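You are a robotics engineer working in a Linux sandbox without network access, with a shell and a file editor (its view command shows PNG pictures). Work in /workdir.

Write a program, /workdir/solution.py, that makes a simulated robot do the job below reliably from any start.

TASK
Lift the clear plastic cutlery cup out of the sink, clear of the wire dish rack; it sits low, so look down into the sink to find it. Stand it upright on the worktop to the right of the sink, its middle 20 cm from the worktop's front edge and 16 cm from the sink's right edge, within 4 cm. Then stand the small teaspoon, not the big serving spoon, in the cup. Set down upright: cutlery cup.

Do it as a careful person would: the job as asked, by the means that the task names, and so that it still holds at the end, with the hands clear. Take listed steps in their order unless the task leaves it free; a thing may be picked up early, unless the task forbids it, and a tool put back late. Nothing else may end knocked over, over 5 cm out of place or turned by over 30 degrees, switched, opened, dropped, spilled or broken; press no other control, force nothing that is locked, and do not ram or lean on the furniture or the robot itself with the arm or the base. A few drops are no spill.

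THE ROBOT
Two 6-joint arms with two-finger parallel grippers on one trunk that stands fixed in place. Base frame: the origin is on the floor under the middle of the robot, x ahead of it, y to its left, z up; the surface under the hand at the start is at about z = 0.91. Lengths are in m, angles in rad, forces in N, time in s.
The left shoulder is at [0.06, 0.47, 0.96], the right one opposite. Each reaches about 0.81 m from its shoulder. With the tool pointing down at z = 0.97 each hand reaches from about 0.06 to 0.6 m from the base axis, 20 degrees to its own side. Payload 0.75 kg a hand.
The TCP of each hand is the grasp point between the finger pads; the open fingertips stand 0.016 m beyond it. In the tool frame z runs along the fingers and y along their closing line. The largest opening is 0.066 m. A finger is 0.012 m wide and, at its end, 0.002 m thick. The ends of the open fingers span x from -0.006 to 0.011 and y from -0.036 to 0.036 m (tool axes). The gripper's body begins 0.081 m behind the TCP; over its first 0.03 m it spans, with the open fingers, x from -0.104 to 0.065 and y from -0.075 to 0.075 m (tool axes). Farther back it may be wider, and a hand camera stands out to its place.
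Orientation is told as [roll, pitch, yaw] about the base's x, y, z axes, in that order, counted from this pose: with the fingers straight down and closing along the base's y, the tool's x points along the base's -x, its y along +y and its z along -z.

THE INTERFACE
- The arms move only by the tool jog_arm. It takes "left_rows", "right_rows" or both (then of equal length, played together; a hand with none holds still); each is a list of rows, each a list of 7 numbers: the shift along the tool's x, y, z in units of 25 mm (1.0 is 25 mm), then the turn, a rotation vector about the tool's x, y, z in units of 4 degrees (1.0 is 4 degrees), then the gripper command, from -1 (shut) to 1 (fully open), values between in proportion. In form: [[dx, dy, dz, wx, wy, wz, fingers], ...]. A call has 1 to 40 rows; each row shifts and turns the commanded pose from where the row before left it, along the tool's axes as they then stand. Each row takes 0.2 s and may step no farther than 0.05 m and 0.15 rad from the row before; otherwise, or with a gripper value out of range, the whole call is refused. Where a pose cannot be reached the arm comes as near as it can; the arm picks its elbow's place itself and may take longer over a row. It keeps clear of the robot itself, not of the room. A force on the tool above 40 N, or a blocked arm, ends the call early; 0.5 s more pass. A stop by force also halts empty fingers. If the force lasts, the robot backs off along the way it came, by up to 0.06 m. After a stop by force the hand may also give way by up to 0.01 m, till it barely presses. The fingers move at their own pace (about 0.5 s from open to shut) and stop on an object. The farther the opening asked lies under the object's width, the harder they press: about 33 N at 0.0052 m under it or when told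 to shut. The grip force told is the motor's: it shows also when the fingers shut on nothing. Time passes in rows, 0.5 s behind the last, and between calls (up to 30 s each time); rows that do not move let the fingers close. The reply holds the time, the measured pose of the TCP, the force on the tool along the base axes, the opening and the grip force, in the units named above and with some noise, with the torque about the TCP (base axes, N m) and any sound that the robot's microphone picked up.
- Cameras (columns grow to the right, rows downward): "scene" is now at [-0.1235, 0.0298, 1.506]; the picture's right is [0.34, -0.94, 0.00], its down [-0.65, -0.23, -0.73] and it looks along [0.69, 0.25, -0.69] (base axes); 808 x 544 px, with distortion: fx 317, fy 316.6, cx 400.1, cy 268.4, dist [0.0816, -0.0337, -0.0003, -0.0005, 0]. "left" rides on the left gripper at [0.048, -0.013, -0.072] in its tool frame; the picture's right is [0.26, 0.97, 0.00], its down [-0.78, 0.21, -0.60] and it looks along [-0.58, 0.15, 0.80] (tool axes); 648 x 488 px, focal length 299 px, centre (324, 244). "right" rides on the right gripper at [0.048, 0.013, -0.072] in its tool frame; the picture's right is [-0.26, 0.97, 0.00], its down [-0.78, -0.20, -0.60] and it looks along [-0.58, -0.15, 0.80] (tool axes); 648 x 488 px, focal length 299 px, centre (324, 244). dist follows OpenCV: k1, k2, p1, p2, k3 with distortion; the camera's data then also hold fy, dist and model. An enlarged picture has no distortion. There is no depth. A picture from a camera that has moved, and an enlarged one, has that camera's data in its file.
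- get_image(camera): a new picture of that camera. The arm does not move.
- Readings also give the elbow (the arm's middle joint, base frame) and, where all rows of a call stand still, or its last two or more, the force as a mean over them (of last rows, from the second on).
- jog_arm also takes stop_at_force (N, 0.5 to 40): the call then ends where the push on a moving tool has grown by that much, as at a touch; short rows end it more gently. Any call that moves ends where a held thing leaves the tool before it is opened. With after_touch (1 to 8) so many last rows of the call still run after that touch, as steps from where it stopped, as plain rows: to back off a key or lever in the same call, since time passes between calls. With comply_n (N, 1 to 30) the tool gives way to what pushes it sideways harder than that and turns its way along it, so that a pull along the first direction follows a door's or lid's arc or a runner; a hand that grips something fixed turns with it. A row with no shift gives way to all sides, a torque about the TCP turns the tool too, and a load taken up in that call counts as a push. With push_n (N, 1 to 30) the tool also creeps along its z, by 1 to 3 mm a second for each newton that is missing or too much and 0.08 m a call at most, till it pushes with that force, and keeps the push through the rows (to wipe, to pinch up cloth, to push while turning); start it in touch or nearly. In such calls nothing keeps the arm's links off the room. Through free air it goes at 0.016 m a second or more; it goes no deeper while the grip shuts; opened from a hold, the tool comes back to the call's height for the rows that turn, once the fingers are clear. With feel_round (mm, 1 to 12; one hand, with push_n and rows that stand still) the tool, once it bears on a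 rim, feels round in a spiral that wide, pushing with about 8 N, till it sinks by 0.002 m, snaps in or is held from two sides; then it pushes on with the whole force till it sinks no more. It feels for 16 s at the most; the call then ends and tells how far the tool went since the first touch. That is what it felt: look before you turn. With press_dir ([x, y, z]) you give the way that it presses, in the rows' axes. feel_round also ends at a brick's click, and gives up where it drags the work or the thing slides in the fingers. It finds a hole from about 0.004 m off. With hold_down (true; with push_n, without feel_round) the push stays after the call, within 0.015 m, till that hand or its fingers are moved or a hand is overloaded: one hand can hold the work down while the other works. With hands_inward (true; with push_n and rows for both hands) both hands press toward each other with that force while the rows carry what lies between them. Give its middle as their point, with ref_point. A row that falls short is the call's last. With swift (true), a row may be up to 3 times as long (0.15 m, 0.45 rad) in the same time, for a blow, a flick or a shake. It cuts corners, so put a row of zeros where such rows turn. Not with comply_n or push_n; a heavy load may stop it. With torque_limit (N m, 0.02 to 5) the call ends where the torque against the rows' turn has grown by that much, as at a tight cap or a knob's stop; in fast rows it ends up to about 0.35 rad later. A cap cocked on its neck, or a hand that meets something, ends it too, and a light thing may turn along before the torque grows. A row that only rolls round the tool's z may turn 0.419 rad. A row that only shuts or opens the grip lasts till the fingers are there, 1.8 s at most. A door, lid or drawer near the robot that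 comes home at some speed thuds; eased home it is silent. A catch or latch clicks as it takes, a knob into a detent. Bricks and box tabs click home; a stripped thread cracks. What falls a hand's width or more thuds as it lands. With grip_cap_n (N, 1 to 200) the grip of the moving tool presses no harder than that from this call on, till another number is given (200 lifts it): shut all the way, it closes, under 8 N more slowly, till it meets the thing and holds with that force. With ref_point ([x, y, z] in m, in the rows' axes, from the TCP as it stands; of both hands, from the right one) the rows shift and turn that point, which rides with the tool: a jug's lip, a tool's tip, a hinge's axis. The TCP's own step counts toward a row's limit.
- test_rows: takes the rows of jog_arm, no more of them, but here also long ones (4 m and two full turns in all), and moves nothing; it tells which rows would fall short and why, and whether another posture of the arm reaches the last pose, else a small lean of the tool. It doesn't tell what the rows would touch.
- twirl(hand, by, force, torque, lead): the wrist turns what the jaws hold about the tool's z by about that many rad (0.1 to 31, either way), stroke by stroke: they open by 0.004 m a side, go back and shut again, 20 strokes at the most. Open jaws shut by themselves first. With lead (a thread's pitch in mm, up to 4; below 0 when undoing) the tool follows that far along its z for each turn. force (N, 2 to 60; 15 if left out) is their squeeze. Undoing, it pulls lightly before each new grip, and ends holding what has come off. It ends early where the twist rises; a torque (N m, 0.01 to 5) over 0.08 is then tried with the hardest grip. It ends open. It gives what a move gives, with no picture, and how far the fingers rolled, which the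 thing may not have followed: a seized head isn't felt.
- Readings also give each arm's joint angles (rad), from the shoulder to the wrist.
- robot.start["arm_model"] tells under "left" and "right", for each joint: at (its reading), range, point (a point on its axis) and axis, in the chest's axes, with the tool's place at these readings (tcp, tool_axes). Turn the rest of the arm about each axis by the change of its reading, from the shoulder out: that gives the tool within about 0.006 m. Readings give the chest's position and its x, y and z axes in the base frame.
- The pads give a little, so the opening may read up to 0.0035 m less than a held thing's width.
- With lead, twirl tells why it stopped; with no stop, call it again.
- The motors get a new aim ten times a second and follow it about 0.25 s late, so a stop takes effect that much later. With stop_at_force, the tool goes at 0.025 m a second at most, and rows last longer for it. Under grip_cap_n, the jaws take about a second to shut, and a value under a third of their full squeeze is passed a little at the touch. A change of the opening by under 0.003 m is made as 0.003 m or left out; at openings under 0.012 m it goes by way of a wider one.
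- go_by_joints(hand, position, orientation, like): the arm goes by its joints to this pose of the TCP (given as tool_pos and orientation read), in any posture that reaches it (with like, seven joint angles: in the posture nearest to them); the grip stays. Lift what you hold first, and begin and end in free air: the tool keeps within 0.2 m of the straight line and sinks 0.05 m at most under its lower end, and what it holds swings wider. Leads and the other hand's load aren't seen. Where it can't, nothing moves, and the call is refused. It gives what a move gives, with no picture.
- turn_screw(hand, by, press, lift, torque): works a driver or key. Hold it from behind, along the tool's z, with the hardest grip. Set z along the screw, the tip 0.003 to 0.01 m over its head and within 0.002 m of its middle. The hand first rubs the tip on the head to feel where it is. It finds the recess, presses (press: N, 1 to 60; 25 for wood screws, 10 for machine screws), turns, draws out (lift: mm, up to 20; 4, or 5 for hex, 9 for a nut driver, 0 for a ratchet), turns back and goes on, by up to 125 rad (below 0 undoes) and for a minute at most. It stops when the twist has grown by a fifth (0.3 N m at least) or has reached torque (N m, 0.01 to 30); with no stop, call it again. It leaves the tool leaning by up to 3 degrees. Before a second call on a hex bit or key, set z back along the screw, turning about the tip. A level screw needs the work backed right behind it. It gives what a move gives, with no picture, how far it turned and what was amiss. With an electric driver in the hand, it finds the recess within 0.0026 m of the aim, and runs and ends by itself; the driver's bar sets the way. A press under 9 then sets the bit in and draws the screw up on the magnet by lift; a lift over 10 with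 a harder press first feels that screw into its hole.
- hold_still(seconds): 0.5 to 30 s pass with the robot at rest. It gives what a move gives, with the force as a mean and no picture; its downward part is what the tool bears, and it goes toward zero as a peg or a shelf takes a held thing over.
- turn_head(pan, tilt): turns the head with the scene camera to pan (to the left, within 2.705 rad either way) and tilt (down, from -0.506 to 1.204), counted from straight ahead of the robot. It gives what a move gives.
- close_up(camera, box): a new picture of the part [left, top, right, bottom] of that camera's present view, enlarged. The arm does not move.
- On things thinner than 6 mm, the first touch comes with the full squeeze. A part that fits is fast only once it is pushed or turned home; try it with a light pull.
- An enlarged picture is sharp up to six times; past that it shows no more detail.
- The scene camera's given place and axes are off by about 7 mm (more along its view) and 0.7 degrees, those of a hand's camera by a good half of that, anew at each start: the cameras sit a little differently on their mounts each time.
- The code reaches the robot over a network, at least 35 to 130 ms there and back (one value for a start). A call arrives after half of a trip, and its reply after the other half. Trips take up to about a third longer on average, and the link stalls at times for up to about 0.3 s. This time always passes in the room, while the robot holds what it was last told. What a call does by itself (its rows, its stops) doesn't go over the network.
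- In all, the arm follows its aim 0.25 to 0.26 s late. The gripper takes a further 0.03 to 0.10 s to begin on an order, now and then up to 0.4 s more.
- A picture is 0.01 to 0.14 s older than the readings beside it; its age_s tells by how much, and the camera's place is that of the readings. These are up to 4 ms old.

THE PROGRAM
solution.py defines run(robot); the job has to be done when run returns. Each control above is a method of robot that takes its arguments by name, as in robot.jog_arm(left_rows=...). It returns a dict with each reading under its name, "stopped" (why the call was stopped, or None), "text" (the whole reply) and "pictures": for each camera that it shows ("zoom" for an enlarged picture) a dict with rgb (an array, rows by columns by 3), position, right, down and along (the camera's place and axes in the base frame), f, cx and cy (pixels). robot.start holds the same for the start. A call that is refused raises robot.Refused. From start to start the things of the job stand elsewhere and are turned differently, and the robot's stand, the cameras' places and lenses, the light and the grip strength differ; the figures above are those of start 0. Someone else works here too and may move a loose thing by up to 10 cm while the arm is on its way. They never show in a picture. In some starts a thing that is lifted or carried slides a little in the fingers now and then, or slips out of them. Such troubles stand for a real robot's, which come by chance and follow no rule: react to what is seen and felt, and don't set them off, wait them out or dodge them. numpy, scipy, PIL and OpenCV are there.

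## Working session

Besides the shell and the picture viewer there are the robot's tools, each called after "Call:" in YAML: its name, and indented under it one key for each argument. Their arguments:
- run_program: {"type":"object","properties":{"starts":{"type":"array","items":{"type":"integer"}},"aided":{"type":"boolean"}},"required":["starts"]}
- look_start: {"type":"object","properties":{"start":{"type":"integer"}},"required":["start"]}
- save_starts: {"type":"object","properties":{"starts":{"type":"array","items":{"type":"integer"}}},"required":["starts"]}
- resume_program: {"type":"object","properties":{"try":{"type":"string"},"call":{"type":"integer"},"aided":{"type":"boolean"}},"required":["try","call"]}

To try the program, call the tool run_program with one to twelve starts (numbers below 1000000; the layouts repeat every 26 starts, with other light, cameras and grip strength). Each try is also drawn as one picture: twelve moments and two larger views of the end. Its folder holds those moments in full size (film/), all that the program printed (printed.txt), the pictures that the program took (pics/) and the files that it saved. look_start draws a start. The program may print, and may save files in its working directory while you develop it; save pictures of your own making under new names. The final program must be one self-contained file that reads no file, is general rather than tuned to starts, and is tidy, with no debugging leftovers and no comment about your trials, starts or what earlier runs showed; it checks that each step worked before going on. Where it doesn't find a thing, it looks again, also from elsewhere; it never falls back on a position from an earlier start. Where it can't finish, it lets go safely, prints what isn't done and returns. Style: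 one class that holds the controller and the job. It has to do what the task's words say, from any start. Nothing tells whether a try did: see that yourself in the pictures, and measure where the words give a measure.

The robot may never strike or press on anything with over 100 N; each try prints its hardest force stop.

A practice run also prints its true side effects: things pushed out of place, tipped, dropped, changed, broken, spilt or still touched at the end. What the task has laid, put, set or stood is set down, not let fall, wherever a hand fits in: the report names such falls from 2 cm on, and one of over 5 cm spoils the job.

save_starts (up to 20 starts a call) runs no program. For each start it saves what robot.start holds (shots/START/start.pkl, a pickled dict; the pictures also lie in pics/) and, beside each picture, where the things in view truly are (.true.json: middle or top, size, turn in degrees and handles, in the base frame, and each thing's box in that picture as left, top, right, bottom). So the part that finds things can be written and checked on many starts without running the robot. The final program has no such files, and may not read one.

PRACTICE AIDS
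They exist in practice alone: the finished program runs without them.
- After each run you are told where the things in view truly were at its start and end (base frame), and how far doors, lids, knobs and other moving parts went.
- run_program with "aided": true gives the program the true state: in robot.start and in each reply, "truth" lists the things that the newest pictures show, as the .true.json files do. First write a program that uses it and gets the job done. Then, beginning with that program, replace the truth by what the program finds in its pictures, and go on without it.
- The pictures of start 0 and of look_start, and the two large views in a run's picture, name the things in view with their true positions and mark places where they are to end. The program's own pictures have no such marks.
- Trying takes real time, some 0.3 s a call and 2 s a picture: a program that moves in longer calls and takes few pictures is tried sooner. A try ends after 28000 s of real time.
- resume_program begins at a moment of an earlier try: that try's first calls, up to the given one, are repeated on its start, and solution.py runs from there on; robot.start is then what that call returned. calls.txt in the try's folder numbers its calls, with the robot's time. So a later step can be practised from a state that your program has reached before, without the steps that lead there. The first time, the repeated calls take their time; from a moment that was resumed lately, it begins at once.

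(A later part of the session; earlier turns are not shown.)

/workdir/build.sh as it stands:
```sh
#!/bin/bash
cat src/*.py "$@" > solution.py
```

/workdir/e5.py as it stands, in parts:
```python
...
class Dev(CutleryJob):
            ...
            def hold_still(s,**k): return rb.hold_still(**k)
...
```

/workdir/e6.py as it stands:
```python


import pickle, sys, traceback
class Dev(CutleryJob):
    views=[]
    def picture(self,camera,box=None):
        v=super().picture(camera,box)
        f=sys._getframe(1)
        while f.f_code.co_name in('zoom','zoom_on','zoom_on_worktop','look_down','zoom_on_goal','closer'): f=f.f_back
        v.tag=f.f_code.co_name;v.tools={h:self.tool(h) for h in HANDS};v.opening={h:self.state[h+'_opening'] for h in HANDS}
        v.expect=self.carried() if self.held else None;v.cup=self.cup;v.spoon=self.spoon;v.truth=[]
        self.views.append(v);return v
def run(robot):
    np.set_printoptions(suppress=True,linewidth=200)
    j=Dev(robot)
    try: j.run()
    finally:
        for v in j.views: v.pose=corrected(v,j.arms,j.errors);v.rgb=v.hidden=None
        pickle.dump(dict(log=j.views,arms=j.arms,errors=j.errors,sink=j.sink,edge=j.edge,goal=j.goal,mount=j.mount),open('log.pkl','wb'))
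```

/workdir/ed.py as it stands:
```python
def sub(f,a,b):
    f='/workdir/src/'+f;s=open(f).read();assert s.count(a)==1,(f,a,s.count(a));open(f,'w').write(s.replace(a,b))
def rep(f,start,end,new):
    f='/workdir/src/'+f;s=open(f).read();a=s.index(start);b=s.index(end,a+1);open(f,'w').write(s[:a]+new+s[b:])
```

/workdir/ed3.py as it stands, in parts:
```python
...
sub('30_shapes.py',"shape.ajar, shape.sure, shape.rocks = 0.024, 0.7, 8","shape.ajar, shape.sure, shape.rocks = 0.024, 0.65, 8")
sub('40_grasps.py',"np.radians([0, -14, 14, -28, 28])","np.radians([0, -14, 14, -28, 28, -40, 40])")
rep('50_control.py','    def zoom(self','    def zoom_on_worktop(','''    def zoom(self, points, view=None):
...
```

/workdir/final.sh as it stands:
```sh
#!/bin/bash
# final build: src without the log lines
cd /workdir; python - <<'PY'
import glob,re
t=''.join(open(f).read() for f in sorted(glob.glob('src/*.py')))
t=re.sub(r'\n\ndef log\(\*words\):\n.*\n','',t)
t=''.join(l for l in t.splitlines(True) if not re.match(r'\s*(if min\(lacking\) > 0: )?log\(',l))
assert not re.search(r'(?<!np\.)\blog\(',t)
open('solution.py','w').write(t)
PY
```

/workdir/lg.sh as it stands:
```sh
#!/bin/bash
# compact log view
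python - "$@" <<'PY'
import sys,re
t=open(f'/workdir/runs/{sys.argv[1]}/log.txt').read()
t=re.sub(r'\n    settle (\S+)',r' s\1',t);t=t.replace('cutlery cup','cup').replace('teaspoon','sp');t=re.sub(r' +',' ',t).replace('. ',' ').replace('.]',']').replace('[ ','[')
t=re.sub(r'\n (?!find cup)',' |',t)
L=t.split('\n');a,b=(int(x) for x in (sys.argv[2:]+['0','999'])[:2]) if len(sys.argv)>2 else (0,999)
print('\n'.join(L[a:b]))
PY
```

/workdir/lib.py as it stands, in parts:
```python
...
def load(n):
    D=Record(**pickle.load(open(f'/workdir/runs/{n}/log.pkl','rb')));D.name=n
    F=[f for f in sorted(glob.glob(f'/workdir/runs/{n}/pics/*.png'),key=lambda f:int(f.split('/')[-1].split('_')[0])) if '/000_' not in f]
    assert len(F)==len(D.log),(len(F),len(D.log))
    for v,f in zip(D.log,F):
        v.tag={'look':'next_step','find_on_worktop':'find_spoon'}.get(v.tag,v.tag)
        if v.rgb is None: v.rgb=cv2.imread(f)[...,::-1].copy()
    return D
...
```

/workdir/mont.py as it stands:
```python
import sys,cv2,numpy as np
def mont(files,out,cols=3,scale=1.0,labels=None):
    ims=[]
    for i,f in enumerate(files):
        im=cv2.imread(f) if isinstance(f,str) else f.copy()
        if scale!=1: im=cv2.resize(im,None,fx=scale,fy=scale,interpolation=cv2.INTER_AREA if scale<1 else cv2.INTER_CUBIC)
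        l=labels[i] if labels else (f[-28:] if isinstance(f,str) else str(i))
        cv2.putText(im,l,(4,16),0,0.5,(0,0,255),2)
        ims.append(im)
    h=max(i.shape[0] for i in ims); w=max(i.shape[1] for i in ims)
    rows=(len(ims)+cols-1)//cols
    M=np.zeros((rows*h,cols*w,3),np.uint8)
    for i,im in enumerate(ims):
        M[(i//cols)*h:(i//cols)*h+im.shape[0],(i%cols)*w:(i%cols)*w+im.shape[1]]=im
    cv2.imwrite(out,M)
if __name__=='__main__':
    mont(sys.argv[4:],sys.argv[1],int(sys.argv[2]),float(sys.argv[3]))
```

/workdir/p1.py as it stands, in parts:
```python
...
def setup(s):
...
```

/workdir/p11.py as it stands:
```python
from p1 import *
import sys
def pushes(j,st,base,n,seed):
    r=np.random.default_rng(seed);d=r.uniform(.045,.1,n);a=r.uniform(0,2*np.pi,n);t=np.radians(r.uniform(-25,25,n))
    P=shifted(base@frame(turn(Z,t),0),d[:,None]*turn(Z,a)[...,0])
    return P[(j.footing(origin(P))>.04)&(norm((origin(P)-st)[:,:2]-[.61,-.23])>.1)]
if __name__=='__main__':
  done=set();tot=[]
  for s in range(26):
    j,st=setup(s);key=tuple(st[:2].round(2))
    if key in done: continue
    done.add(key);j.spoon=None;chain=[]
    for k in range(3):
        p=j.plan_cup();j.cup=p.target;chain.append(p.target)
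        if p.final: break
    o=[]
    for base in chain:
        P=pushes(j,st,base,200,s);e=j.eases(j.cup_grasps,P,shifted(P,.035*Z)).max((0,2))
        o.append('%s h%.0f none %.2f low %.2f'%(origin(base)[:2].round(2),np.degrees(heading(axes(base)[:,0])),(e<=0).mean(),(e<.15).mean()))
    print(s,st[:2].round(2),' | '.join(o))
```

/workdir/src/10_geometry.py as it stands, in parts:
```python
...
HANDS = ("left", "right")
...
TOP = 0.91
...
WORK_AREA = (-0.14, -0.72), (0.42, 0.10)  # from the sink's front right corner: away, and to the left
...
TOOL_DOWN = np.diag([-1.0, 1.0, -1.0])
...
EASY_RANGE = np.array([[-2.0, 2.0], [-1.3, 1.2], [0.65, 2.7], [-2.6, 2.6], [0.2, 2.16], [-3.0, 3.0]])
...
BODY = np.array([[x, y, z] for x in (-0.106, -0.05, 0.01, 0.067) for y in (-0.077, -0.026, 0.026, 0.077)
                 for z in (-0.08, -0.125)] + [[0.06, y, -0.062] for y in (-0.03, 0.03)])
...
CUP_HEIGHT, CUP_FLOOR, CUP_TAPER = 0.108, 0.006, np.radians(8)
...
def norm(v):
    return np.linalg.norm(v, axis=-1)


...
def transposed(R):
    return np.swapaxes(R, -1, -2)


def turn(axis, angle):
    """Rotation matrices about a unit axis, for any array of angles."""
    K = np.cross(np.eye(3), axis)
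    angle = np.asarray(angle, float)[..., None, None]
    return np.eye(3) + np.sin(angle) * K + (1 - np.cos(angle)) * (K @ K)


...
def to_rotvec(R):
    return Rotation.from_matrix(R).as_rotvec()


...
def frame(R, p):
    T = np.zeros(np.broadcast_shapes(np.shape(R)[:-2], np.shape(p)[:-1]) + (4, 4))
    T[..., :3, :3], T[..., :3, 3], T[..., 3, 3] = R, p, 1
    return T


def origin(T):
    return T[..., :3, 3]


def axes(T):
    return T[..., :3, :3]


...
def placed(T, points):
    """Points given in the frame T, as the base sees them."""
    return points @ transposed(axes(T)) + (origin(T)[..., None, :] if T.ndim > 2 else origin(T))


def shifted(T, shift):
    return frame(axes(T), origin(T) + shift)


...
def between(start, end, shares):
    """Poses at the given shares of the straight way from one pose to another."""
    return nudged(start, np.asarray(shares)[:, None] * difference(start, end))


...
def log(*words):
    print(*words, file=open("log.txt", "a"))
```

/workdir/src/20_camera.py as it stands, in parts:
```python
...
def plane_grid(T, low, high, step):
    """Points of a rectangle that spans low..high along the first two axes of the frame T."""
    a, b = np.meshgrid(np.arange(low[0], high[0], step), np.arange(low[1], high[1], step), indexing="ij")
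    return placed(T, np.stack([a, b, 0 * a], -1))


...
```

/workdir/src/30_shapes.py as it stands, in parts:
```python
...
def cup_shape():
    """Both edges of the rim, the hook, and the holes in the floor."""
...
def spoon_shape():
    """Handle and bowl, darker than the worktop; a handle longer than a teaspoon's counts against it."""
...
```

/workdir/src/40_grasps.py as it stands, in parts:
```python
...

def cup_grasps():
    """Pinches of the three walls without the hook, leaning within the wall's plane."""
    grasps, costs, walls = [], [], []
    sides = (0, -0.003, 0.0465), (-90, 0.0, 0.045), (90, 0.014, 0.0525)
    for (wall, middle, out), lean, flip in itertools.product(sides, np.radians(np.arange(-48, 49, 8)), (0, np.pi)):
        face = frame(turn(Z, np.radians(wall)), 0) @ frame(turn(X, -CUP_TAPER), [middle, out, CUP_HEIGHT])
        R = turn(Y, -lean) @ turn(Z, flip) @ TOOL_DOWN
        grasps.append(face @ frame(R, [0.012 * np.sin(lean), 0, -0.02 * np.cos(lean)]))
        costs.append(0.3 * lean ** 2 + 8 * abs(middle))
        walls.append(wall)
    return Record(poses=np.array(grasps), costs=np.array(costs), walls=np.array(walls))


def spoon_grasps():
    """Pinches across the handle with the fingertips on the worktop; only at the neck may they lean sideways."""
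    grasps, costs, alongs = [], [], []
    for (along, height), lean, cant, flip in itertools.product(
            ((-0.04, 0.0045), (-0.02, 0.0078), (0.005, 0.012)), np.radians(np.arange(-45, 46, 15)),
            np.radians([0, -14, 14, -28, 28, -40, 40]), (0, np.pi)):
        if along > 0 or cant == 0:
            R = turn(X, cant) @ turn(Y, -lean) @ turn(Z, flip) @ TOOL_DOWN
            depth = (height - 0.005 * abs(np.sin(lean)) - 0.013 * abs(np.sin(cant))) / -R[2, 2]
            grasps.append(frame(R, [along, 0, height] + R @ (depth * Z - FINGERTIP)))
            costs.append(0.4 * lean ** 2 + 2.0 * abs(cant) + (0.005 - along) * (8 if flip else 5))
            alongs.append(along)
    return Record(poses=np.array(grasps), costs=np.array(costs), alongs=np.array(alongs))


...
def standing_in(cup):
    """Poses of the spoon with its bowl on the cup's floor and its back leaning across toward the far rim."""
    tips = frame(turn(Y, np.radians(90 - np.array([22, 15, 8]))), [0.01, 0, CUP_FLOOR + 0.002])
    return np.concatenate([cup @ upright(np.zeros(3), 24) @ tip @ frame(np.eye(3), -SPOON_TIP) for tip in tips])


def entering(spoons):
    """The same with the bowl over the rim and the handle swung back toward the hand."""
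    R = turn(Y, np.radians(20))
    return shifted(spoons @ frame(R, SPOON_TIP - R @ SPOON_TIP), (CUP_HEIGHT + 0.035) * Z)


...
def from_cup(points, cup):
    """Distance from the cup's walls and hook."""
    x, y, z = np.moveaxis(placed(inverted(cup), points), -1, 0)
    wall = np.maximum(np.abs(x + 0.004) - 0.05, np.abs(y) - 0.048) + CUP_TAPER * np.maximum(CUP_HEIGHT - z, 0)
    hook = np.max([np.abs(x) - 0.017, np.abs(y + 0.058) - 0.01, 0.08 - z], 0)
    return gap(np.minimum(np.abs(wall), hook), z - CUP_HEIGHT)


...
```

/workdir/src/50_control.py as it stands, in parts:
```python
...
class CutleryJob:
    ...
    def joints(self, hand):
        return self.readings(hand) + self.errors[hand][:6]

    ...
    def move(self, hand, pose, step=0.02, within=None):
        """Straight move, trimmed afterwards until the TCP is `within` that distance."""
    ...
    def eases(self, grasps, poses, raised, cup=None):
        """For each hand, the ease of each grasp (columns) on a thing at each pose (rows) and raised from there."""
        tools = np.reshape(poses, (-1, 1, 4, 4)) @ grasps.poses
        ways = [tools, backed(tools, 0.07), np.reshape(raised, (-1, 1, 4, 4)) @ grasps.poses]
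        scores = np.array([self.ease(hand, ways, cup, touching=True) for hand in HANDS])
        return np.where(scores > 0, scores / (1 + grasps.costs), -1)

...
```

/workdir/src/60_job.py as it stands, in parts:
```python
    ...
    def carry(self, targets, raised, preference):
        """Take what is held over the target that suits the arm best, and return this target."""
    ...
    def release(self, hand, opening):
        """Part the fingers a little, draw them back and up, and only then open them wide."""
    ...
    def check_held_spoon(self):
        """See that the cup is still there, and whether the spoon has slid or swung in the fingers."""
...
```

```bash
cd /workdir && ./lg.sh 030_start438 | head -14 | cut -c1-260; cat > p12.py <<'E'
from p11 import *
def fam(leans,offs,yaws=(0,),depth=.02):
    grasps, costs, walls = [], [], []
    sides = (0, -0.003, 0.0465), (-90, 0.0, 0.045), (90, 0.014, 0.0525)
    for (wall, middle, out), lean, off,yaw,flip in itertools.product(sides, np.radians(leans),offs,np.radians(yaws), (0, np.pi)):
        face = frame(turn(Z, np.radians(wall)), 0) @ frame(turn(X, -CUP_TAPER), [middle, out, CUP_HEIGHT])
        R = turn(Y, -lean) @ turn(Z, flip) @ TOOL_DOWN
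        T=face @ frame(R, [off * np.sin(lean), 0, -depth * np.cos(lean)])
        grasps.append(frame(turn(Z,yaw)@axes(T),origin(T)));costs.append(0.3 * lean ** 2 + 8 * abs(middle));walls.append(wall)
    return Record(poses=np.array(grasps), costs=np.array(costs), walls=np.array(walls))
j,st=setup(22);print(st,j.arms['left']);j.spoon=None
for h in (-28,0,30,60,85):
  base=frame(turn(Z,np.radians(h)),j.goal);P=pushes(j,st,base,300,1);P=np.concatenate([P,[frame(turn(Z,np.radians(-21)),[.613,.014,TOP])]])
  o=[]
  L=list(range(-48,49,8));L2=L+[-56,56];L3=L2+[-64,64]
  for name,G,lim in (('now',fam(L,[.012]),.65),('56',fam(L2,[.012]),.65),('64',fam(L3,[.012]),.65),('off',fam(L2,[.012,0,-.012]),.65),('yaw',fam(L2,[.012],(0,-20,20)),.65),('both',fam(L2,[.012,0,-.012],(0,-20,20)),.65),('lim',fam(L,[.012]),.5),('off+lim',fam(L2,[.012,0,-.012]),.5)):
    EASY_RANGE[2,0]=lim
    e=np.array([j.eases(G,p,shifted(p,.035*Z),p).max() for p in P[np.r_[np.flatnonzero(origin(P)[:-1,0]>j.goal[0]),-1]]])
    o.append('%s %.2f(%.2f)'%(name,(e[:-1]<=0).sum()/len(P),e[-1]))
  print(h,' '.join(o),flush=True)
E
time python p12.py
```

```text
matches 35 of 9
edges -0.156 [-0.12 -0.121 -0.121 -0.12 -0.12 -0.119]
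goal [0.5526 0.0079 0.91 ] t 55
 find cup scene 0.26 [0.599 -0.137 0.91 ] -5 |find sp scene 1.35 0.04 [0.534 -0.146 0.91 ] -17 |sink 0.76 0.74 [0.577 0.268 0.657]
CUP left 0.49 False 14 [0.443 0.069 0.91 ] t 74 |hover 0.77 0.80 [-0 -2 -1 1 0 -0] |shut 0.0013 |held cup 0.54 1.04 [0 -1 1 -1 1 1] |carry 1.00 0 |held cup 0.41 1.04 [-0 -0 -4 -0 1 0] |carry 1.00 0 s1.2 s1.6 s1.6 s0.8 s2.1 s0.9 s2.3 s2.2 s3.3 s4.9 |down [-1.1 
 find cup scene 0.46 [0.441 0.067 0.912] 0 |find sp scene 1.36 0.04 [0.534 -0.146 0.91 ] -17
CUP left 0.81 True 24 [0.553 0.008 0.91 ] t 128 |hover 0.55 0.74 [11 -3 2 -1 -1 -1] |shut 0.0013 |held cup 0.39 0.51 [-7 0 2 -0 2 -0] |carry 1.00 0 |held cup 0.38 0.62 [3 1 -2 -1 0 0] |carry 1.00 0 s-0.4 s-0.5 s0.5 s2.8 s3.1 s2.0 s4.0 |down [-1.5 -1.4 2.8]
 find cup scene 0.46 [0.544 0.005 0.911] -20 |find sp scene 1.35 0.04 [0.534 -0.146 0.91 ] -17
SPOON right 0.62 False 88 [[0.259, 0.234, -0.937], [0.007, -0.002, 0.02]] [0.531 -0.182 0.91 ] t 180 |hover 1.32 0.91 [8 4 -1 -2 1 1] s-1.7 s-0.6 s-0.3 s0.2 s1.8 s4.0 |table [0.9 0 1.5] |shut 0.0040 |carry 1.00 0 s0.3 s0.9 s0.8 s0.1 s0.3 s1.5 s3.0 |down [-1.1 
 find cup scene 0.46 [0.544 0.005 0.912] -20 |find sp scene 1.54 0.01 [0.521 -0.19 0.911] -11
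SPOON right 0.53 True 8 [[0.259, 0.0, -0.966], [-0.04, 0.0, 0.018]] [0.549 0.021 0.983] t 267 |hover 1.42 1.00 [0 1 0 -15 -0 -0] s-0.0 s-0.0 s0.9 s1.7 s3.3 s4.4 |table [-0.3 1.7 0.9] |shut 0.0069 |carry 0.65 42 |cup below 0.04 0.94 [3 6 0 0 -0 -1]
SETBACK the cup is no longer where it was s-0.2 s1.1 s2.8 s3.7 s4.4 |down [0.1 2.1 6 ]
 find cup scene 0.40 [0.613 0.014 0.911] -21 |find sp scene 1.55 0.01 [0.516 -0.202 0.911] -23
SETBACK no arm can take the cup to its place
[0.1 0.1 0. ] namespace(shoulder=array([0.06, 0.47, 0.96]), sense=np.float64(-1.0), upper=np.float64(0.3058804505031337), crank=np.float64(0.1960497849817686), fore=np.float64(0.29998656636589577), hand=np.float64(0.19971171723261505))
-28 now 0.46(-1.00) 56 0.46(-1.00) 64 0.46(-1.00) off 0.46(-1.00) yaw 0.09(0.21) both 0.02(0.21) lim 0.46(-1.00) off+lim 0.46(-1.00)
0 now 0.46(-1.00) 56 0.46(-1.00) 64 0.46(-1.00) off 0.46(-1.00) yaw 0.03(0.21) both 0.01(0.21) lim 0.46(-1.00) off+lim 0.46(-1.00)
30 now 0.46(-1.00) 56 0.46(-1.00) 64 0.46(-1.00) off 0.46(-1.00) yaw 0.05(0.21) both 0.01(0.21) lim 0.46(-1.00) off+lim 0.46(-1.00)
60 now 0.46(-1.00) 56 0.46(-1.00) 64 0.46(-1.00) off 0.46(-1.00) yaw 0.04(0.21) both 0.02(0.21) lim 0.46(-1.00) off+lim 0.46(-1.00)
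85 now 0.46(-1.00) 56 0.46(-1.00) 64 0.46(-1.00) off 0.46(-1.00) yaw 0.02(0.21) both 0.01(0.21) lim 0.46(-1.00) off+lim 0.46(-1.00)
real	0m20.675s
user	0m20.775s
sys	0m0.065s
```

```bash
cd /workdir && sed -i 's/shifted(p,.035\*Z),p)/shifted(p,.035*Z))/' p12.py && time python p12.py
```

```text
[0.1 0.1 0. ] namespace(shoulder=array([0.06, 0.47, 0.96]), sense=np.float64(-1.0), upper=np.float64(0.3058804505031337), crank=np.float64(0.1960497849817686), fore=np.float64(0.29998656636589577), hand=np.float64(0.19971171723261505))
-28 now 0.19(-1.00) 56 0.10(0.34) 64 0.04(0.34) off 0.04(0.69) yaw 0.06(0.34) both 0.02(0.69) lim 0.15(-1.00) off+lim 0.02(0.73)
0 now 0.18(-1.00) 56 0.09(0.34) 64 0.03(0.34) off 0.03(0.69) yaw 0.03(0.34) both 0.00(0.69) lim 0.14(-1.00) off+lim 0.00(0.73)
30 now 0.16(-1.00) 56 0.07(0.34) 64 0.01(0.34) off 0.01(0.69) yaw 0.03(0.34) both 0.00(0.69) lim 0.11(-1.00) off+lim 0.00(0.73)
60 now 0.15(-1.00) 56 0.05(0.34) 64 0.01(0.34) off 0.01(0.69) yaw 0.02(0.34) both 0.00(0.69) lim 0.10(-1.00) off+lim 0.00(0.73)
85 now 0.13(-1.00) 56 0.03(0.34) 64 0.02(0.34) off 0.02(0.69) yaw 0.02(0.34) both 0.01(0.69) lim 0.08(-1.00) off+lim 0.00(0.73)
real	0m20.146s
user	0m20.286s
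sys	0m0.048s
```

```bash
cd /workdir && python - <<'E'
from ed import *
rep('40_grasps.py','def cup_grasps():','def spoon_grasps():','''def cup_grasps():
    """Pinches of the three walls without the hook, leaning within the wall's plane.

    The shallow one that leans most reaches farthest, and is a last resort.
    """
    grasps, costs, walls = [], [], []
    sides = (0, -0.003, 0.0465), (-90, 0.0, 0.045), (90, 0.014, 0.0525)
    pinches = [(lean, 0.012, 0.02, 0) for lean in np.radians(np.arange(-48, 49, 8))]
    pinches += [(lean, 0.004, 0.013, 3) for lean in np.radians([-56, 56])]
    for (wall, middle, out), (lean, ahead, depth, cost), flip in itertools.product(sides, pinches, (0, np.pi)):
        face = frame(turn(Z, np.radians(wall)), 0) @ frame(turn(X, -CUP_TAPER), [middle, out, CUP_HEIGHT])
        R = turn(Y, -lean) @ turn(Z, flip) @ TOOL_DOWN
        grasps.append(face @ frame(R, [ahead * np.sin(lean), 0, -depth * np.cos(lean)]))
        costs.append(cost + 0.3 * lean ** 2 + 8 * abs(middle))
        walls.append(wall)
    return Record(poses=np.array(grasps), costs=np.array(costs), walls=np.array(walls))


''')
E
cat > p13.py <<'E'
from p11 import *
G=cup_grasps();S=cup_shape();rim=S.points[S.points[:,2]>.1]
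# clearance of rim outline from the finger hulls (ajar), apart from the pinched wall
zs=np.linspace(.016,-.05,40);w=np.interp(-zs,[-.016,.02,.05],[.005,.011,.017]);t=np.interp(-zs,[-.016,.02,.05],[.003,.016,.03])
F=np.array([[.003+i*a,j*(.018+k*b),z] for z,a,b in zip(zs,w,t) for i in (-1,0,1) for j in (-1,1) for k in (0,.5,1)])
for g,c,wl in zip(G.poses,G.costs,G.walls):
    lean=np.degrees(np.arccos(-g[2,2]))
    if lean>47: print(wl,'%.0f'%lean,g[:3,2].round(2),'x%.1f'%g[2,0],'clear %.1f body %.1f'%(1e3*norm(placed(g,F)[:,None]-rim).min(),1e3*from_cup(placed(g,BODY),np.eye(4)).min()))
E
python p13.py; python p11.py
```

```text
0 49 [-0.74 -0.09 -0.66] x0.7 clear 15.4 body 35.1
0 49 [-0.74 -0.09 -0.66] x-0.7 clear 9.5 body 30.0
0 49 [ 0.74 -0.09 -0.66] x-0.7 clear 10.4 body 28.0
0 49 [ 0.74 -0.09 -0.66] x0.7 clear 15.8 body 33.1
0 56 [-0.83 -0.08 -0.55] x0.8 clear 11.1 body 42.0
0 56 [-0.83 -0.08 -0.55] x-0.8 clear 5.4 body 35.1
0 56 [ 0.83 -0.08 -0.55] x-0.8 clear 5.8 body 33.1
0 56 [ 0.83 -0.08 -0.55] x0.8 clear 11.7 body 40.0
-90 49 [-0.09  0.74 -0.66] x0.7 clear 14.6 body 17.3
-90 49 [-0.09  0.74 -0.66] x-0.7 clear 8.7 body 9.3
-90 49 [-0.09 -0.74 -0.66] x-0.7 clear 8.7 body 31.0
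-90 49 [-0.09 -0.74 -0.66] x0.7 clear 14.6 body 36.1
-90 56 [-0.08  0.83 -0.55] x0.8 clear 10.6 body 23.0
-90 56 [-0.08  0.83 -0.55] x-0.8 clear 4.8 body 13.6
-90 56 [-0.08 -0.83 -0.55] x-0.8 clear 4.8 body 36.1
-90 56 [-0.08 -0.83 -0.55] x0.8 clear 10.6 body 43.0
90 49 [ 0.09 -0.74 -0.66] x0.7 clear 7.6 body 50.1
90 49 [ 0.09 -0.74 -0.66] x-0.7 clear 2.5 body 40.7
90 49 [ 0.09  0.74 -0.66] x-0.7 clear 9.0 body 3.5
90 49 [ 0.09  0.74 -0.66] x0.7 clear 13.6 body 12.1
90 56 [ 0.08 -0.83 -0.55] x0.8 clear 5.4 body 51.7
90 56 [ 0.08 -0.83 -0.55] x-0.8 clear 1.1 body 42.8
90 56 [ 0.08  0.83 -0.55] x-0.8 clear 5.6 body 2.7
90 56 [ 0.08  0.83 -0.55] x0.8 clear 10.7 body 9.2
0 [0. 0.] [0.34 0.  ] h90 none 0.00 low 0.00 | [ 0.45 -0.09] h50 none 0.00 low 0.00
2 [ 0.05 -0.05] [0.36 0.01] h-30 none 0.00 low 0.00 | [ 0.5  -0.14] h-140 none 0.00 low 0.00
3 [0.  0.2] [0.45 0.11] h10 none 0.00 low 0.00
5 [0.  0.1] [0.34 0.01] h30 none 0.00 low 0.00 | [0.45 0.01] h80 none 0.00 low 0.00
6 [ 0.  -0.1] [ 0.31 -0.  ] h-30 none 0.00 low 0.00 | [ 0.45 -0.19] h180 none 0.00 low 0.00
7 [0.1 0.1] [0.44 0.07] h0 none 0.00 low 0.00 | [0.55 0.01] h70 none 0.04 low 0.08
9 [0.05 0.15] [0.39 0.03] h30 none 0.00 low 0.00 | [0.5  0.06] h80 none 0.00 low 0.00
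10 [0.1 0.2] [0.44 0.08] h30 none 0.00 low 0.00 | [0.55 0.11] h60 none 0.00 low 0.00
15 [0.05 0.05] [0.39 0.02] h30 none 0.00 low 0.00 | [ 0.5  -0.04] h0 none 0.00 low 0.03
16 [0.   0.05] [ 0.34 -0.01] h60 none 0.00 low 0.00 | [ 0.45 -0.04] h100 none 0.00 low 0.00
```

```bash
cd /workdir; cat e8.py; ./build.sh e6.py; tail -70 runs/030_start438/calls.txt | cut -c1-100 | awk '{printf "%s; ", $0}'
```

```text
class Dazzled:
    def __init__(self,robot,camera): self.r,self.c=robot,camera
    def __getattr__(self,n): return getattr(self.r,n)
    def burn(self,reply,camera):
        if camera==self.c:
            for p in reply['pictures'].values(): p['rgb']=np.clip(np.asarray(p['rgb'])*1.6,0,255).astype(np.uint8)
        return reply
    def get_image(self,camera): return self.burn(self.r.get_image(camera=camera),camera)
    def close_up(self,camera,box): return self.burn(self.r.close_up(camera=camera,box=box),camera)
class Forced(Dev):
    def __init__(self,robot):
        for c in ('left','right','scene'):
            if 'dazzle_'+c in FORCE: robot=Dazzled(robot,c)
        super().__init__(robot)
    def plan_spoon(self,cup):
        if 'nostage' in FORCE and cup is not self.cup and not self.asides and from_spoon(origin(cup),self.spoon)>.06: return Record(ease=-1,final=True)
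        return super().plan_spoon(cup)
Dev=Forced
161 267.0 s jog_arm; 162 267.2 s close_up; 163 270.6 s jog_arm; 164 271.7 s jog_arm; 165 272.8 s hold_still; 166 272.9 s get_image; 167 275.0 s jog_arm; 168 276.4 s jog_arm; 169 277.5 s jog_arm; 170 278.5 s jog_arm; 171 279.6 s jog_arm; 172 281.0 s jog_arm; 173 281.9 s jog_arm; 174 282.7 s jog_arm; 175 283.6 s jog_arm; 176 284.4 s jog_arm; 177 285.2 s jog_arm; 178 286.1 s jog_arm; 179 286.9 s jog_arm; 180 288.1 s jog_arm; 181 289.8 s jog_arm; 182 291.1 s jog_arm; 183 297.1 s jog_arm; 184 297.2 s close_up; 185 303.5 s jog_arm; 186 304.9 s jog_arm; 187 306.5 s jog_arm; 188 307.4 s jog_arm; 189 308.3 s jog_arm; 190 309.1 s jog_arm; 191 310.0 s jog_arm; 192 310.8 s jog_arm; 193 311.7 s jog_arm; 194 312.9 s jog_arm; 195 315.0 s jog_arm; 196 316.2 s jog_arm; 197 319.7 s jog_arm; 198 319.8 s close_up; 199 323.1 s close_up; 200 327.7 s close_up; 201 329.1 s close_up; 202 332.6 s close_up; 203 337.2 s close_up; 204 338.5 s close_up; 205 341.9 s close_up; 206 346.4 s close_up; 207 347.7 s close_up; 208 351.1 s close_up; 209 355.9 s close_up; 210 357.2 s close_up; 211 360.5 s close_up; 212 365.1 s close_up; 213 366.4 s close_up; 214 369.7 s close_up; 215 374.2 s close_up; 216 375.6 s close_up; 217 378.9 s close_up; 218 383.4 s close_up; 219 384.7 s close_up; 220 388.2 s close_up; 221 392.7 s close_up; 222 394.1 s close_up; 223 397.4 s close_up; 224 402.0 s close_up; 225 403.3 s close_up; 226 406.7 s close_up; 227 411.2 s close_up; 228 412.5 s close_up; 229 416.0 s close_up; 230 420.6 s close_up; 
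```

```bash
cd /workdir && cat > mkres.py <<'E'
import sys,pickle,base64
from lib import *
D=pickle.load(open(f'runs/{sys.argv[1]}/log.pkl','rb'));S=pickle.load(open('shots/0/start.pkl','rb'))
for p in S['pictures'].values(): p['rgb']=np.zeros((2,2,3),np.uint8)
keep={k:D[k] for k in('arms','errors','sink','edge','goal','mount')}
print('''
import base64
S0,KEEP=pickle.loads(base64.b64decode(%r))
class Start:
    def __init__(s,r): s.r=r;s.start=S0
    def __getattr__(s,n): return getattr(s.r,n)
class Resumed(Dev):
    def __init__(self,robot):
        super().__init__(Start(robot));vars(self).update(KEEP);self.state=robot.hold_still(seconds=.5)
        self.aim={h:self.joints(h) for h in HANDS};self.overview=self.picture('scene')
        self.cup=frame(np.eye(3),self.goal);self.things=np.ones(plane_grid(self.sink,*WORK_AREA,.002).shape[:2])
Dev=Resumed
'''%base64.b64encode(pickle.dumps((S,keep))))
E
python mkres.py 030_start438 > e10.py && ./build.sh e6.py e10.py && python -c "import solution"
```

```text
(no output)
```

Call:
resume_program:
  try: "030_start438"
  call: 197
  aided: true

```text
start 438: the program ran to its end; ended at 433 s after 75 calls; force stops 0; side effects: none; picture: runs/031_start438/film.png
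truly, at the start (base frame, m): cutlery cup middle [0.568, 0.262, 0.709], turned -95.0 degrees; right worktop top [0.68, -0.53, 0.91], turned -90.0 degrees; teaspoon middle [0.537, -0.138, 0.917], turned -15.0 degrees; dishwasher power button middle [0.392, -0.105, 0.771], slid to -0.0 (shut 0.0, open 0.002); dishwasher program dial middle [0.383, -0.165, 0.777], turned to 0.0 degrees (shut 0.0, open 240.0)
truly, at the end (base frame, m): cutlery cup middle [0.547, 0.008, 0.964], turned -84.0 degrees; right worktop top [0.68, -0.53, 0.91], turned -90.0 degrees; teaspoon middle [0.566, 0.041, 0.971], turned -128.0 degrees; cutlery cup top [0.549, 0.015, 0.914], turned -79.0 degrees; dishwasher start button middle [0.392, -0.445, 0.771], slid to -0.0 (shut 0.0, open 0.002)
truly, parts that move: dishwasher power button slides from 0 (shut) to 2 (open) mm: -0 at the start, -0 to -0 on the way, -0 at the end; dishwasher program dial turns from 0 (shut) to 240 (open) degrees: 0 at the start, 0 to 0 on the way, 0 at the end; dishwasher start button slides from 0 (shut) to 2 (open) mm: -0 at the start, -0 to -0 on the way, -0 at the end; disposer button slides from 0 (shut) to 5 (open) mm: -0 at the start, -0 to -0 on the way, -0 at the end; tap lever turns from 0 (shut) to 30 (open) degrees: -0 at the start, -0 to -0 on the way, -0 at the end; right sink cupboard door turns from 0 (shut) to 108 (open) degrees: 0 at the start, 0 to 0 on the way, 0 at the end
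Done: the cutlery cup stands in its place with the teaspoon in it.
```

```bash
cd /workdir && ./lg.sh 031_start438 | cut -c1-420
```

```text
 find cup scene 0.40 [0.613 0.014 0.911] -22 |find sp scene 1.55 0.01 [0.516 -0.202 0.911] -23
CUP left 0.14 True 28 [0.553 0.008 0.91 ] t 321 |hover 0.56 0.76 [9 -0 1 -1 -0 -0] |shut 0.0013 |held cup 0.36 0.70 [-7 -1 1 -0 1 -0] |carry 1.00 0 |held cup 0.37 0.48 [-5 0 1 -1 -0 0] |carry 1.00 0 s-0.7 s-1.6 s-0.3 s1.4 s2.4 s3.6 |down [1.9 -0.1 4.4]
 find cup scene 0.39 [0.547 0.011 0.912] 6 |find sp scene 1.54 0.01 [0.516 -0.202 0.911] -23
SPOON right 0.53 True 8 [[0.259, 0.0, -0.966], [-0.04, 0.0, 0.018]] [0.549 0.02 0.986] t 372 |hover 1.37 1.00 [0 1 0 -18 -1 0] s0.0 s-0.0 s-0.1 s0.7 s1.1 s2.7 s3.7 s5.3 |table [-1.8 0.8 1.8] |shut 0.0071 |carry 0.74 65 |cup below 0.42 0.93 [0 -0 2 0 1 0] |held spoon 1.27 0.87 [-0 8 -0 89 4 -4] |carry 0.64 65 |in [2.2 -1.6 -2.9] 0.0013
 find cup scene 0.34 [0.547 0.013 0.913] 6 |stands 0.55 0.55 1
```

View /workdir/runs/031_start438/film.png

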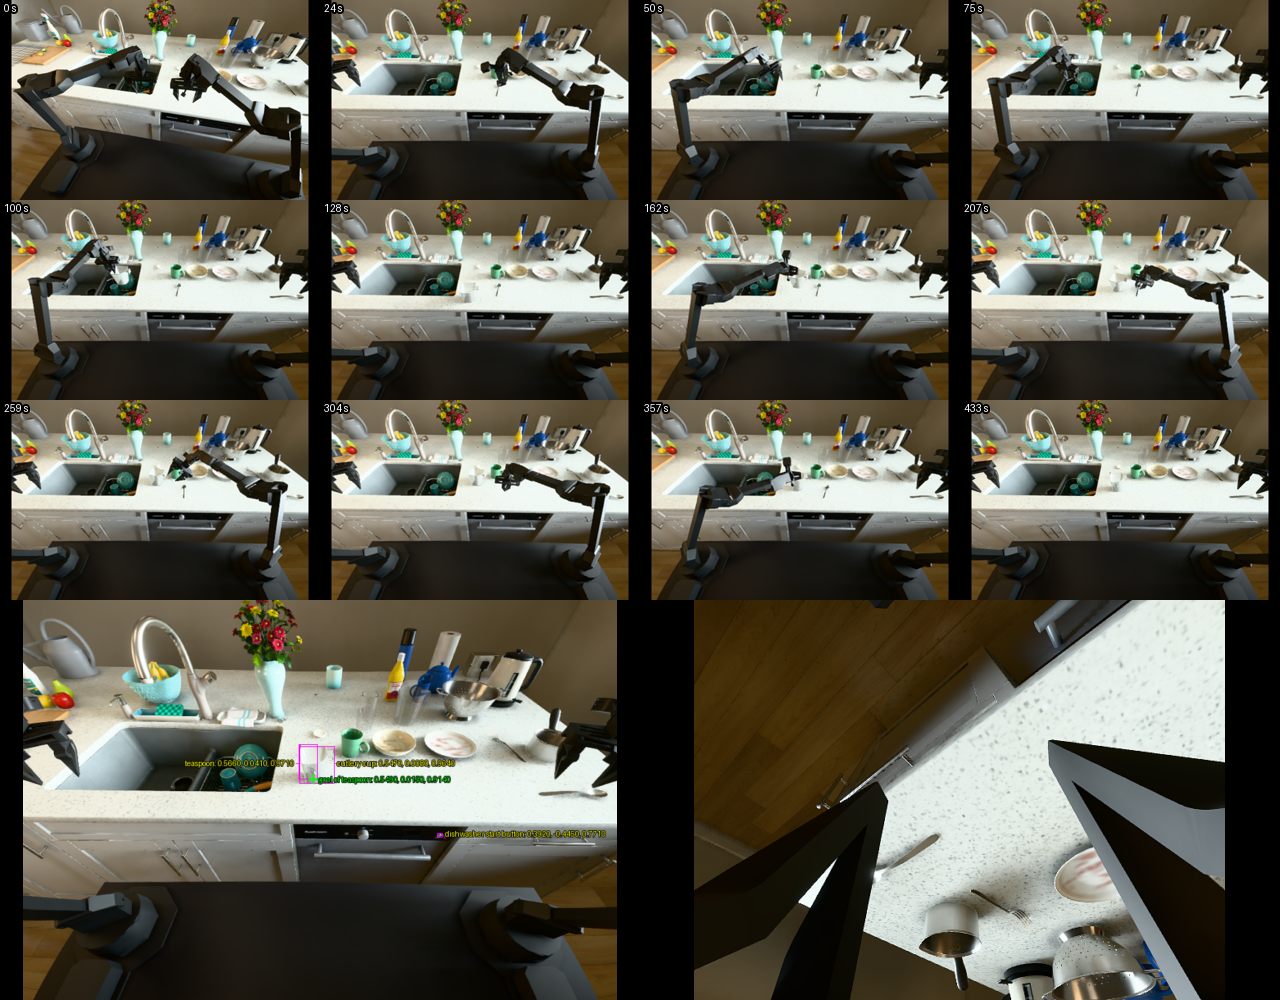

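```bash
cd /workdir && cat > e11.py <<'E'


class Early(Dev):
    def spoon_stands(self,views=()): return super().spoon_stands(views) and bool(views)
    def stand_spoon(self,planned):
        hand, targets = self.held.hand, standing_in(self.cup)
        preference = -0.3 * norm(to_rotvec(transposed(axes(planned)) @ axes(targets)))
        self.carry(targets, entering(targets), preference)
        self.check_held_spoon()
        tool = self.carry(targets, entering(targets), preference) @ self.held.grasp
        share=np.random.default_rng().uniform(.5,.9);log('DROP',share)
        self.move(hand,between(self.tool(hand),tool,[share])[0],step=.012)
        self.release(hand,self.spoon_shape.ajar)
Dev=Early
E
./build.sh e6.py e11.py
```

```text
(no output)
```

Call:
run_program:
  starts: [454,455,456,457,458]
  aided: true

```text
start 454: the program ran to its end; ended at 349 s after 215 calls; force stops 0; side effects: none; picture: runs/032_start454/film.png
truly, at the start (base frame, m): cutlery cup middle [0.468, 0.162, 0.709], turned -95.0 degrees; right worktop top [0.58, -0.63, 0.91], turned -90.0 degrees; teaspoon middle [0.451, -0.317, 0.917], turned -143.0 degrees; green mug middle [0.601, -0.246, 0.955], turned -120.0 degrees; dishwasher power button middle [0.292, -0.205, 0.771], slid to -0.0 (shut 0.0, open 0.002); dishwasher program dial middle [0.283, -0.265, 0.777], turned to 0.0 degrees (shut 0.0, open 240.0)
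truly, at the end (base frame, m): cutlery cup middle [0.459, -0.097, 0.964], turned -39.0 degrees; right worktop top [0.58, -0.63, 0.91], turned -90.0 degrees; teaspoon middle [0.469, -0.07, 0.979], turned -125.0 degrees; cutlery cup top [0.454, -0.091, 0.914], turned -34.0 degrees; dishwasher start button middle [0.292, -0.545, 0.771], slid to -0.0 (shut 0.0, open 0.002); side plate middle [0.65, -0.65, 0.92], turned -90.0 degrees; cream bowl middle [0.64, -0.41, 0.932], turned -90.0 degrees
truly, parts that move: dishwasher power button slides from 0 (shut) to 2 (open) mm: -0 at the start, -0 to -0 on the way, -0 at the end; dishwasher program dial turns from 0 (shut) to 240 (open) degrees: 0 at the start, 0 to 0 on the way, 0 at the end; dishwasher start button slides from 0 (shut) to 2 (open) mm: -0 at the start, -0 to -0 on the way, -0 at the end; disposer button slides from 0 (shut) to 5 (open) mm: -0 at the start, -0 to -0 on the way, -0 at the end; tap lever turns from 0 (shut) to 30 (open) degrees: -0 at the start, -0 to -0 on the way, -0 at the end; right sink cupboard door turns from 0 (shut) to 108 (open) degrees: 0 at the start, 0 to 0 on the way, 0 at the end
Done: the cutlery cup stands in its place with the teaspoon in it.

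start 455: the program ran to its end; ended at 332 s after 213 calls; force stops 0; side effects: none; picture: runs/032_start455/film.png
truly, at the start (base frame, m): cutlery cup middle [0.468, 0.162, 0.709], turned -95.0 degrees; right worktop top [0.58, -0.63, 0.91], turned -90.0 degrees; teaspoon middle [0.435, -0.175, 0.917], turned -65.0 degrees; cutlery cup top [0.471, 0.169, 0.66], turned -90.0 degrees; dishwasher power button middle [0.292, -0.205, 0.771], slid to -0.0 (shut 0.0, open 0.002); dishwasher program dial middle [0.283, -0.265, 0.777], turned to 0.0 degrees (shut 0.0, open 240.0); green mug middle [0.601, -0.246, 0.955], turned -120.0 degrees
truly, at the end (base frame, m): cutlery cup middle [0.46, -0.088, 0.964], turned -10.0 degrees; right worktop top [0.58, -0.63, 0.91], turned -90.0 degrees; teaspoon middle [0.456, -0.059, 0.979], turned -110.0 degrees; dishwasher start button middle [0.292, -0.545, 0.771], slid to -0.0 (shut 0.0, open 0.002); side plate middle [0.65, -0.65, 0.92], turned -90.0 degrees; cream bowl middle [0.64, -0.41, 0.932], turned -90.0 degrees
truly, parts that move: dishwasher power button slides from 0 (shut) to 2 (open) mm: -0 at the start, -0 to -0 on the way, -0 at the end; dishwasher program dial turns from 0 (shut) to 240 (open) degrees: 0 at the start, 0 to 0 on the way, 0 at the end; dishwasher start button slides from 0 (shut) to 2 (open) mm: -0 at the start, -0 to -0 on the way, -0 at the end; disposer button slides from 0 (shut) to 5 (open) mm: -0 at the start, -0 to -0 on the way, -0 at the end; tap lever turns from 0 (shut) to 30 (open) degrees: -0 at the start, -0 to -0 on the way, -0 at the end; temperature collar turns from 0 (shut) to 90 (open) degrees: -0 at the start, -0 to -0 on the way, -0 at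 the end; tap spout turns from 0 (shut) to 60 (open) degrees: 0 at the start, 0 to 0 on the way, 0 at the end; right sink cupboard door turns from 0 (shut) to 108 (open) degrees: 0 at the start, 0 to 0 on the way, 0 at the end
Done: the cutlery cup stands in its place with the teaspoon in it.

start 456: the program ran to its end; ended at 237 s after 135 calls; force stops 0; side effects: none; picture: runs/032_start456/film.png
truly, at the start (base frame, m): cutlery cup middle [0.468, 0.362, 0.709], turned -95.0 degrees; right worktop top [0.58, -0.43, 0.91], turned -90.0 degrees; teaspoon middle [0.3, -0.143, 0.917], turned 63.0 degrees; cutlery cup top [0.471, 0.369, 0.66], turned -90.0 degrees; dishwasher start button middle [0.292, -0.345, 0.771], slid to -0.0 (shut 0.0, open 0.002); serving spoon middle [0.37, -0.758, 0.916], turned -90.0 degrees; side plate middle [0.65, -0.45, 0.92], turned -90.0 degrees; dish brush middle [0.546, 0.423, 0.722], turned -89.0 degrees
truly, at the end (base frame, m): cutlery cup middle [0.453, 0.101, 0.964], turned -80.0 degrees; right worktop top [0.58, -0.43, 0.91], turned -90.0 degrees; teaspoon middle [0.47, 0.138, 0.975], turned -134.0 degrees; cutlery cup top [0.453, 0.109, 0.914], turned -75.0 degrees; serving spoon middle [0.37, -0.758, 0.916], turned -90.0 degrees; dishwasher start button middle [0.292, -0.345, 0.771], slid to -0.0 (shut 0.0, open 0.002); side plate middle [0.65, -0.45, 0.92], turned -90.0 degrees
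truly, parts that move: dishwasher start button slides from 0 (shut) to 2 (open) mm: -0 at the start, -0 to -0 on the way, -0 at the end; dishwasher program dial turns from 0 (shut) to 240 (open) degrees: 0 at the start, 0 to 0 on the way, 0 at the end; dishwasher power button slides from 0 (shut) to 2 (open) mm: -0 at the start, -0 to -0 on the way, -0 at the end; disposer button slides from 0 (shut) to 5 (open) mm: -0 at the start, -0 to -0 on the way, -0 at the end; tap lever turns from 0 (shut) to 30 (open) degrees: -0 at the start, -0 to -0 on the way, -0 at the end; temperature collar turns from 0 (shut) to 90 (open) degrees: -0 at the start, -0 to -0 on the way, -0 at the end; right sink cupboard door turns from 0 (shut) to 108 (open) degrees: 0 at the start, 0 to 0 on the way, 0 at the end
Done: the cutlery cup stands in its place with the teaspoon in it.

start 457: the program ran to its end; ended at 331 s after 201 calls; force stops 0; side effects: none; picture: runs/032_start457/film.png
truly, at the start (base frame, m): cutlery cup middle [0.518, 0.212, 0.709], turned -95.0 degrees; right worktop top [0.63, -0.58, 0.91], turned -90.0 degrees; teaspoon middle [0.508, -0.123, 0.917], turned 105.0 degrees; dishwasher power button middle [0.342, -0.155, 0.771], slid to -0.0 (shut 0.0, open 0.002); dishwasher program dial middle [0.333, -0.215, 0.777], turned to 0.0 degrees (shut 0.0, open 240.0); green mug middle [0.651, -0.196, 0.955], turned -120.0 degrees
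truly, at the end (base frame, m): cutlery cup middle [0.498, -0.053, 0.964], turned -30.0 degrees; right worktop top [0.63, -0.58, 0.91], turned -90.0 degrees; teaspoon middle [0.484, -0.011, 0.977], turned -66.0 degrees; cutlery cup top [0.493, -0.048, 0.914], turned -26.0 degrees; dishwasher start button middle [0.342, -0.495, 0.771], slid to -0.0 (shut 0.0, open 0.002)
truly, parts that move: dishwasher power button slides from 0 (shut) to 2 (open) mm: -0 at the start, -0 to -0 on the way, -0 at the end; dishwasher program dial turns from 0 (shut) to 240 (open) degrees: 0 at the start, 0 to 0 on the way, 0 at the end; dishwasher start button slides from 0 (shut) to 2 (open) mm: -0 at the start, -0 to -0 on the way, -0 at the end; disposer button slides from 0 (shut) to 5 (open) mm: -0 at the start, -0 to -0 on the way, -0 at the end; tap lever turns from 0 (shut) to 30 (open) degrees: -0 at the start, -0 to -0 on the way, -0 at the end; right sink cupboard door turns from 0 (shut) to 108 (open) degrees: 0 at the start, 0 to 0 on the way, 0 at the end
Done: the cutlery cup stands in its place with the teaspoon in it.

start 458: the program ran to its end; ended at 316 s after 180 calls; force stops 0; side effects: none; picture: runs/032_start458/film.png
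truly, at the start (base frame, m): cutlery cup middle [0.468, 0.212, 0.709], turned -95.0 degrees; teaspoon middle [0.35, -0.157, 0.917], turned 81.0 degrees; dishwasher power button middle [0.292, -0.155, 0.771], slid to -0.0 (shut 0.0, open 0.002); dishwasher program dial middle [0.283, -0.215, 0.777], turned to 0.0 degrees (shut 0.0, open 240.0); green mug middle [0.601, -0.196, 0.955], turned -120.0 degrees
truly, at the end (base frame, m): cutlery cup middle [0.462, -0.041, 0.964], turned -48.0 degrees; right worktop top [0.58, -0.58, 0.91], turned -90.0 degrees; teaspoon middle [0.475, -0.01, 0.98], turned -136.0 degrees; dishwasher start button middle [0.292, -0.495, 0.771], slid to -0.0 (shut 0.0, open 0.002); side plate middle [0.65, -0.6, 0.92], turned -90.0 degrees
truly, parts that move: dishwasher power button slides from 0 (shut) to 2 (open) mm: -0 at the start, -0 to -0 on the way, -0 at the end; dishwasher program dial turns from 0 (shut) to 240 (open) degrees: 0 at the start, 0 to 0 on the way, 0 at the end; dishwasher start button slides from 0 (shut) to 2 (open) mm: -0 at the start, -0 to -0 on the way, -0 at the end; disposer button slides from 0 (shut) to 5 (open) mm: -0 at the start, -0 to -0 on the way, -0 at the end; tap lever turns from 0 (shut) to 30 (open) degrees: -0 at the start, -0 to -0 on the way, -0 at the end; temperature collar turns from 0 (shut) to 90 (open) degrees: -0 at the start, -0 to -0 on the way, -0 at the end; right sink cupboard door turns from 0 (shut) to 108 (open) degrees: 0 at the start, 0 to 0 on the way, 0 at the end
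Setback: the cutlery cup is no longer where it was
Done: the cutlery cup stands in its place with the teaspoon in it.
```

```bash
cd /workdir && for s in 454 455 456 457 458; do echo == $s; ./lg.sh 032_start$s | sed -n '/DROP/,$p' | cut -c1-700; done
```

```text
== 454
DROP 0.6038515815941291
 find cup scene 0.46 [0.448 -0.091 0.911] 51 |stands 0.81 0.81 1 |find sp scene 0.57 0.08 [0.555 -0.255 0.91 ] -121 |find sp right 0.54 0.11 [0.599 -0.179 0.911] 65 |find sp left 0.27 0.01 [0.471 0.002 0.91 ] 106 |find sp right 0.36 0.00 [0.559 -0.089 0.909] -128 |find sp right 0.63 0.13 [0.602 -0.281 0.91 ] -151 |stands 2.47 0.38 3

== 455
DROP 0.8949107621812364
 find cup scene 0.57 [0.443 -0.079 0.91 ] 80 |stands 1.01 1.00 1 |find sp scene 0.53 0.11 [0.556 -0.24 0.91 ] -120 |find sp right 0.52 0.10 [0.597 -0.167 0.911] 67 |find sp left 0.36 0.03 [0.463 0.014 0.91 ] 105 |find sp right 0.46 0.09 [0.593 -0.163 0.91 ] 70 |find sp right 0.67 0.15 [0.572 -0.414 0.91 ] -93 |stands 1.86 0.34 3

== 456
DROP 0.836883840230276
 find cup scene 0.59 [0.453 0.11 0.911] 10 |stands 1.07 1.07 1 |find sp scene 0.27 0.00 [0.624 0.198 0.91 ] -163 |find sp right 0.42 0.00 [0.585 0.102 0.91 ] -148 |find sp left 0.26 0.00 [0.402 0.199 0.91 ] 102 |find sp right 0.42 0.01 [0.562 0.119 0.91 ] -139 |find sp right 0.81 0.19 [0.573 -0.227 0.912] -80 |stands 2.00 0.42 3

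== 457
DROP 0.5336115789005922
 find cup scene 0.39 [0.488 -0.041 0.911] 61 |stands 0.64 0.64 1 |find sp scene 0.51 0.12 [0.608 -0.196 0.91 ] -120 |find sp right 0.81 0.17 [0.629 -0.355 0.913] 100 |find sp left 0.19 0.00 [0.457 0.089 0.91 ] 101 |find sp right 0.27 0.00 [0.633 -0.014 0.91 ] -121 |find sp right 0.72 0.15 [0.63 -0.375 0.911] -79 |stands 1.40 0.21 3

== 458
DROP 0.6309478570053247
 find cup scene 0.36 [0.46 -0.031 0.911] 42 |stands 1.04 1.04 1 |find sp scene 0.48 0.08 [0.562 -0.195 0.91 ] -119 |find sp right 0.68 0.20 [0.578 -0.376 0.912] 104 |find sp left 0.22 0.00 [0.447 0.09 0.91 ] 177 |find sp right 0.22 0.00 [0.523 -0.046 0.91 ] -144 |find sp right 0.82 0.15 [0.584 -0.324 0.912] 70 |stands 2.57 0.44 3
```

```bash
cd /workdir && ./final.sh && python -c "import solution" && awk 'length>119' solution.py | wc -l; grep -n "log(\|open(\|pickle\|truth" solution.py; python -m pyflakes solution.py 2>&1 | head; wc -l solution.py; cp solution.py old/final5.py
```

```text
0
500:    level = blur(np.log(colour.astype(np.float32) + 40), 0.9)
592:    level = np.log(cv2.medianBlur(rectify(view, grid)[0].astype(np.uint8), 7) + np.float32(20)).mean(-1)
python3.13: No module named pyflakes
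1506 solution.py
```

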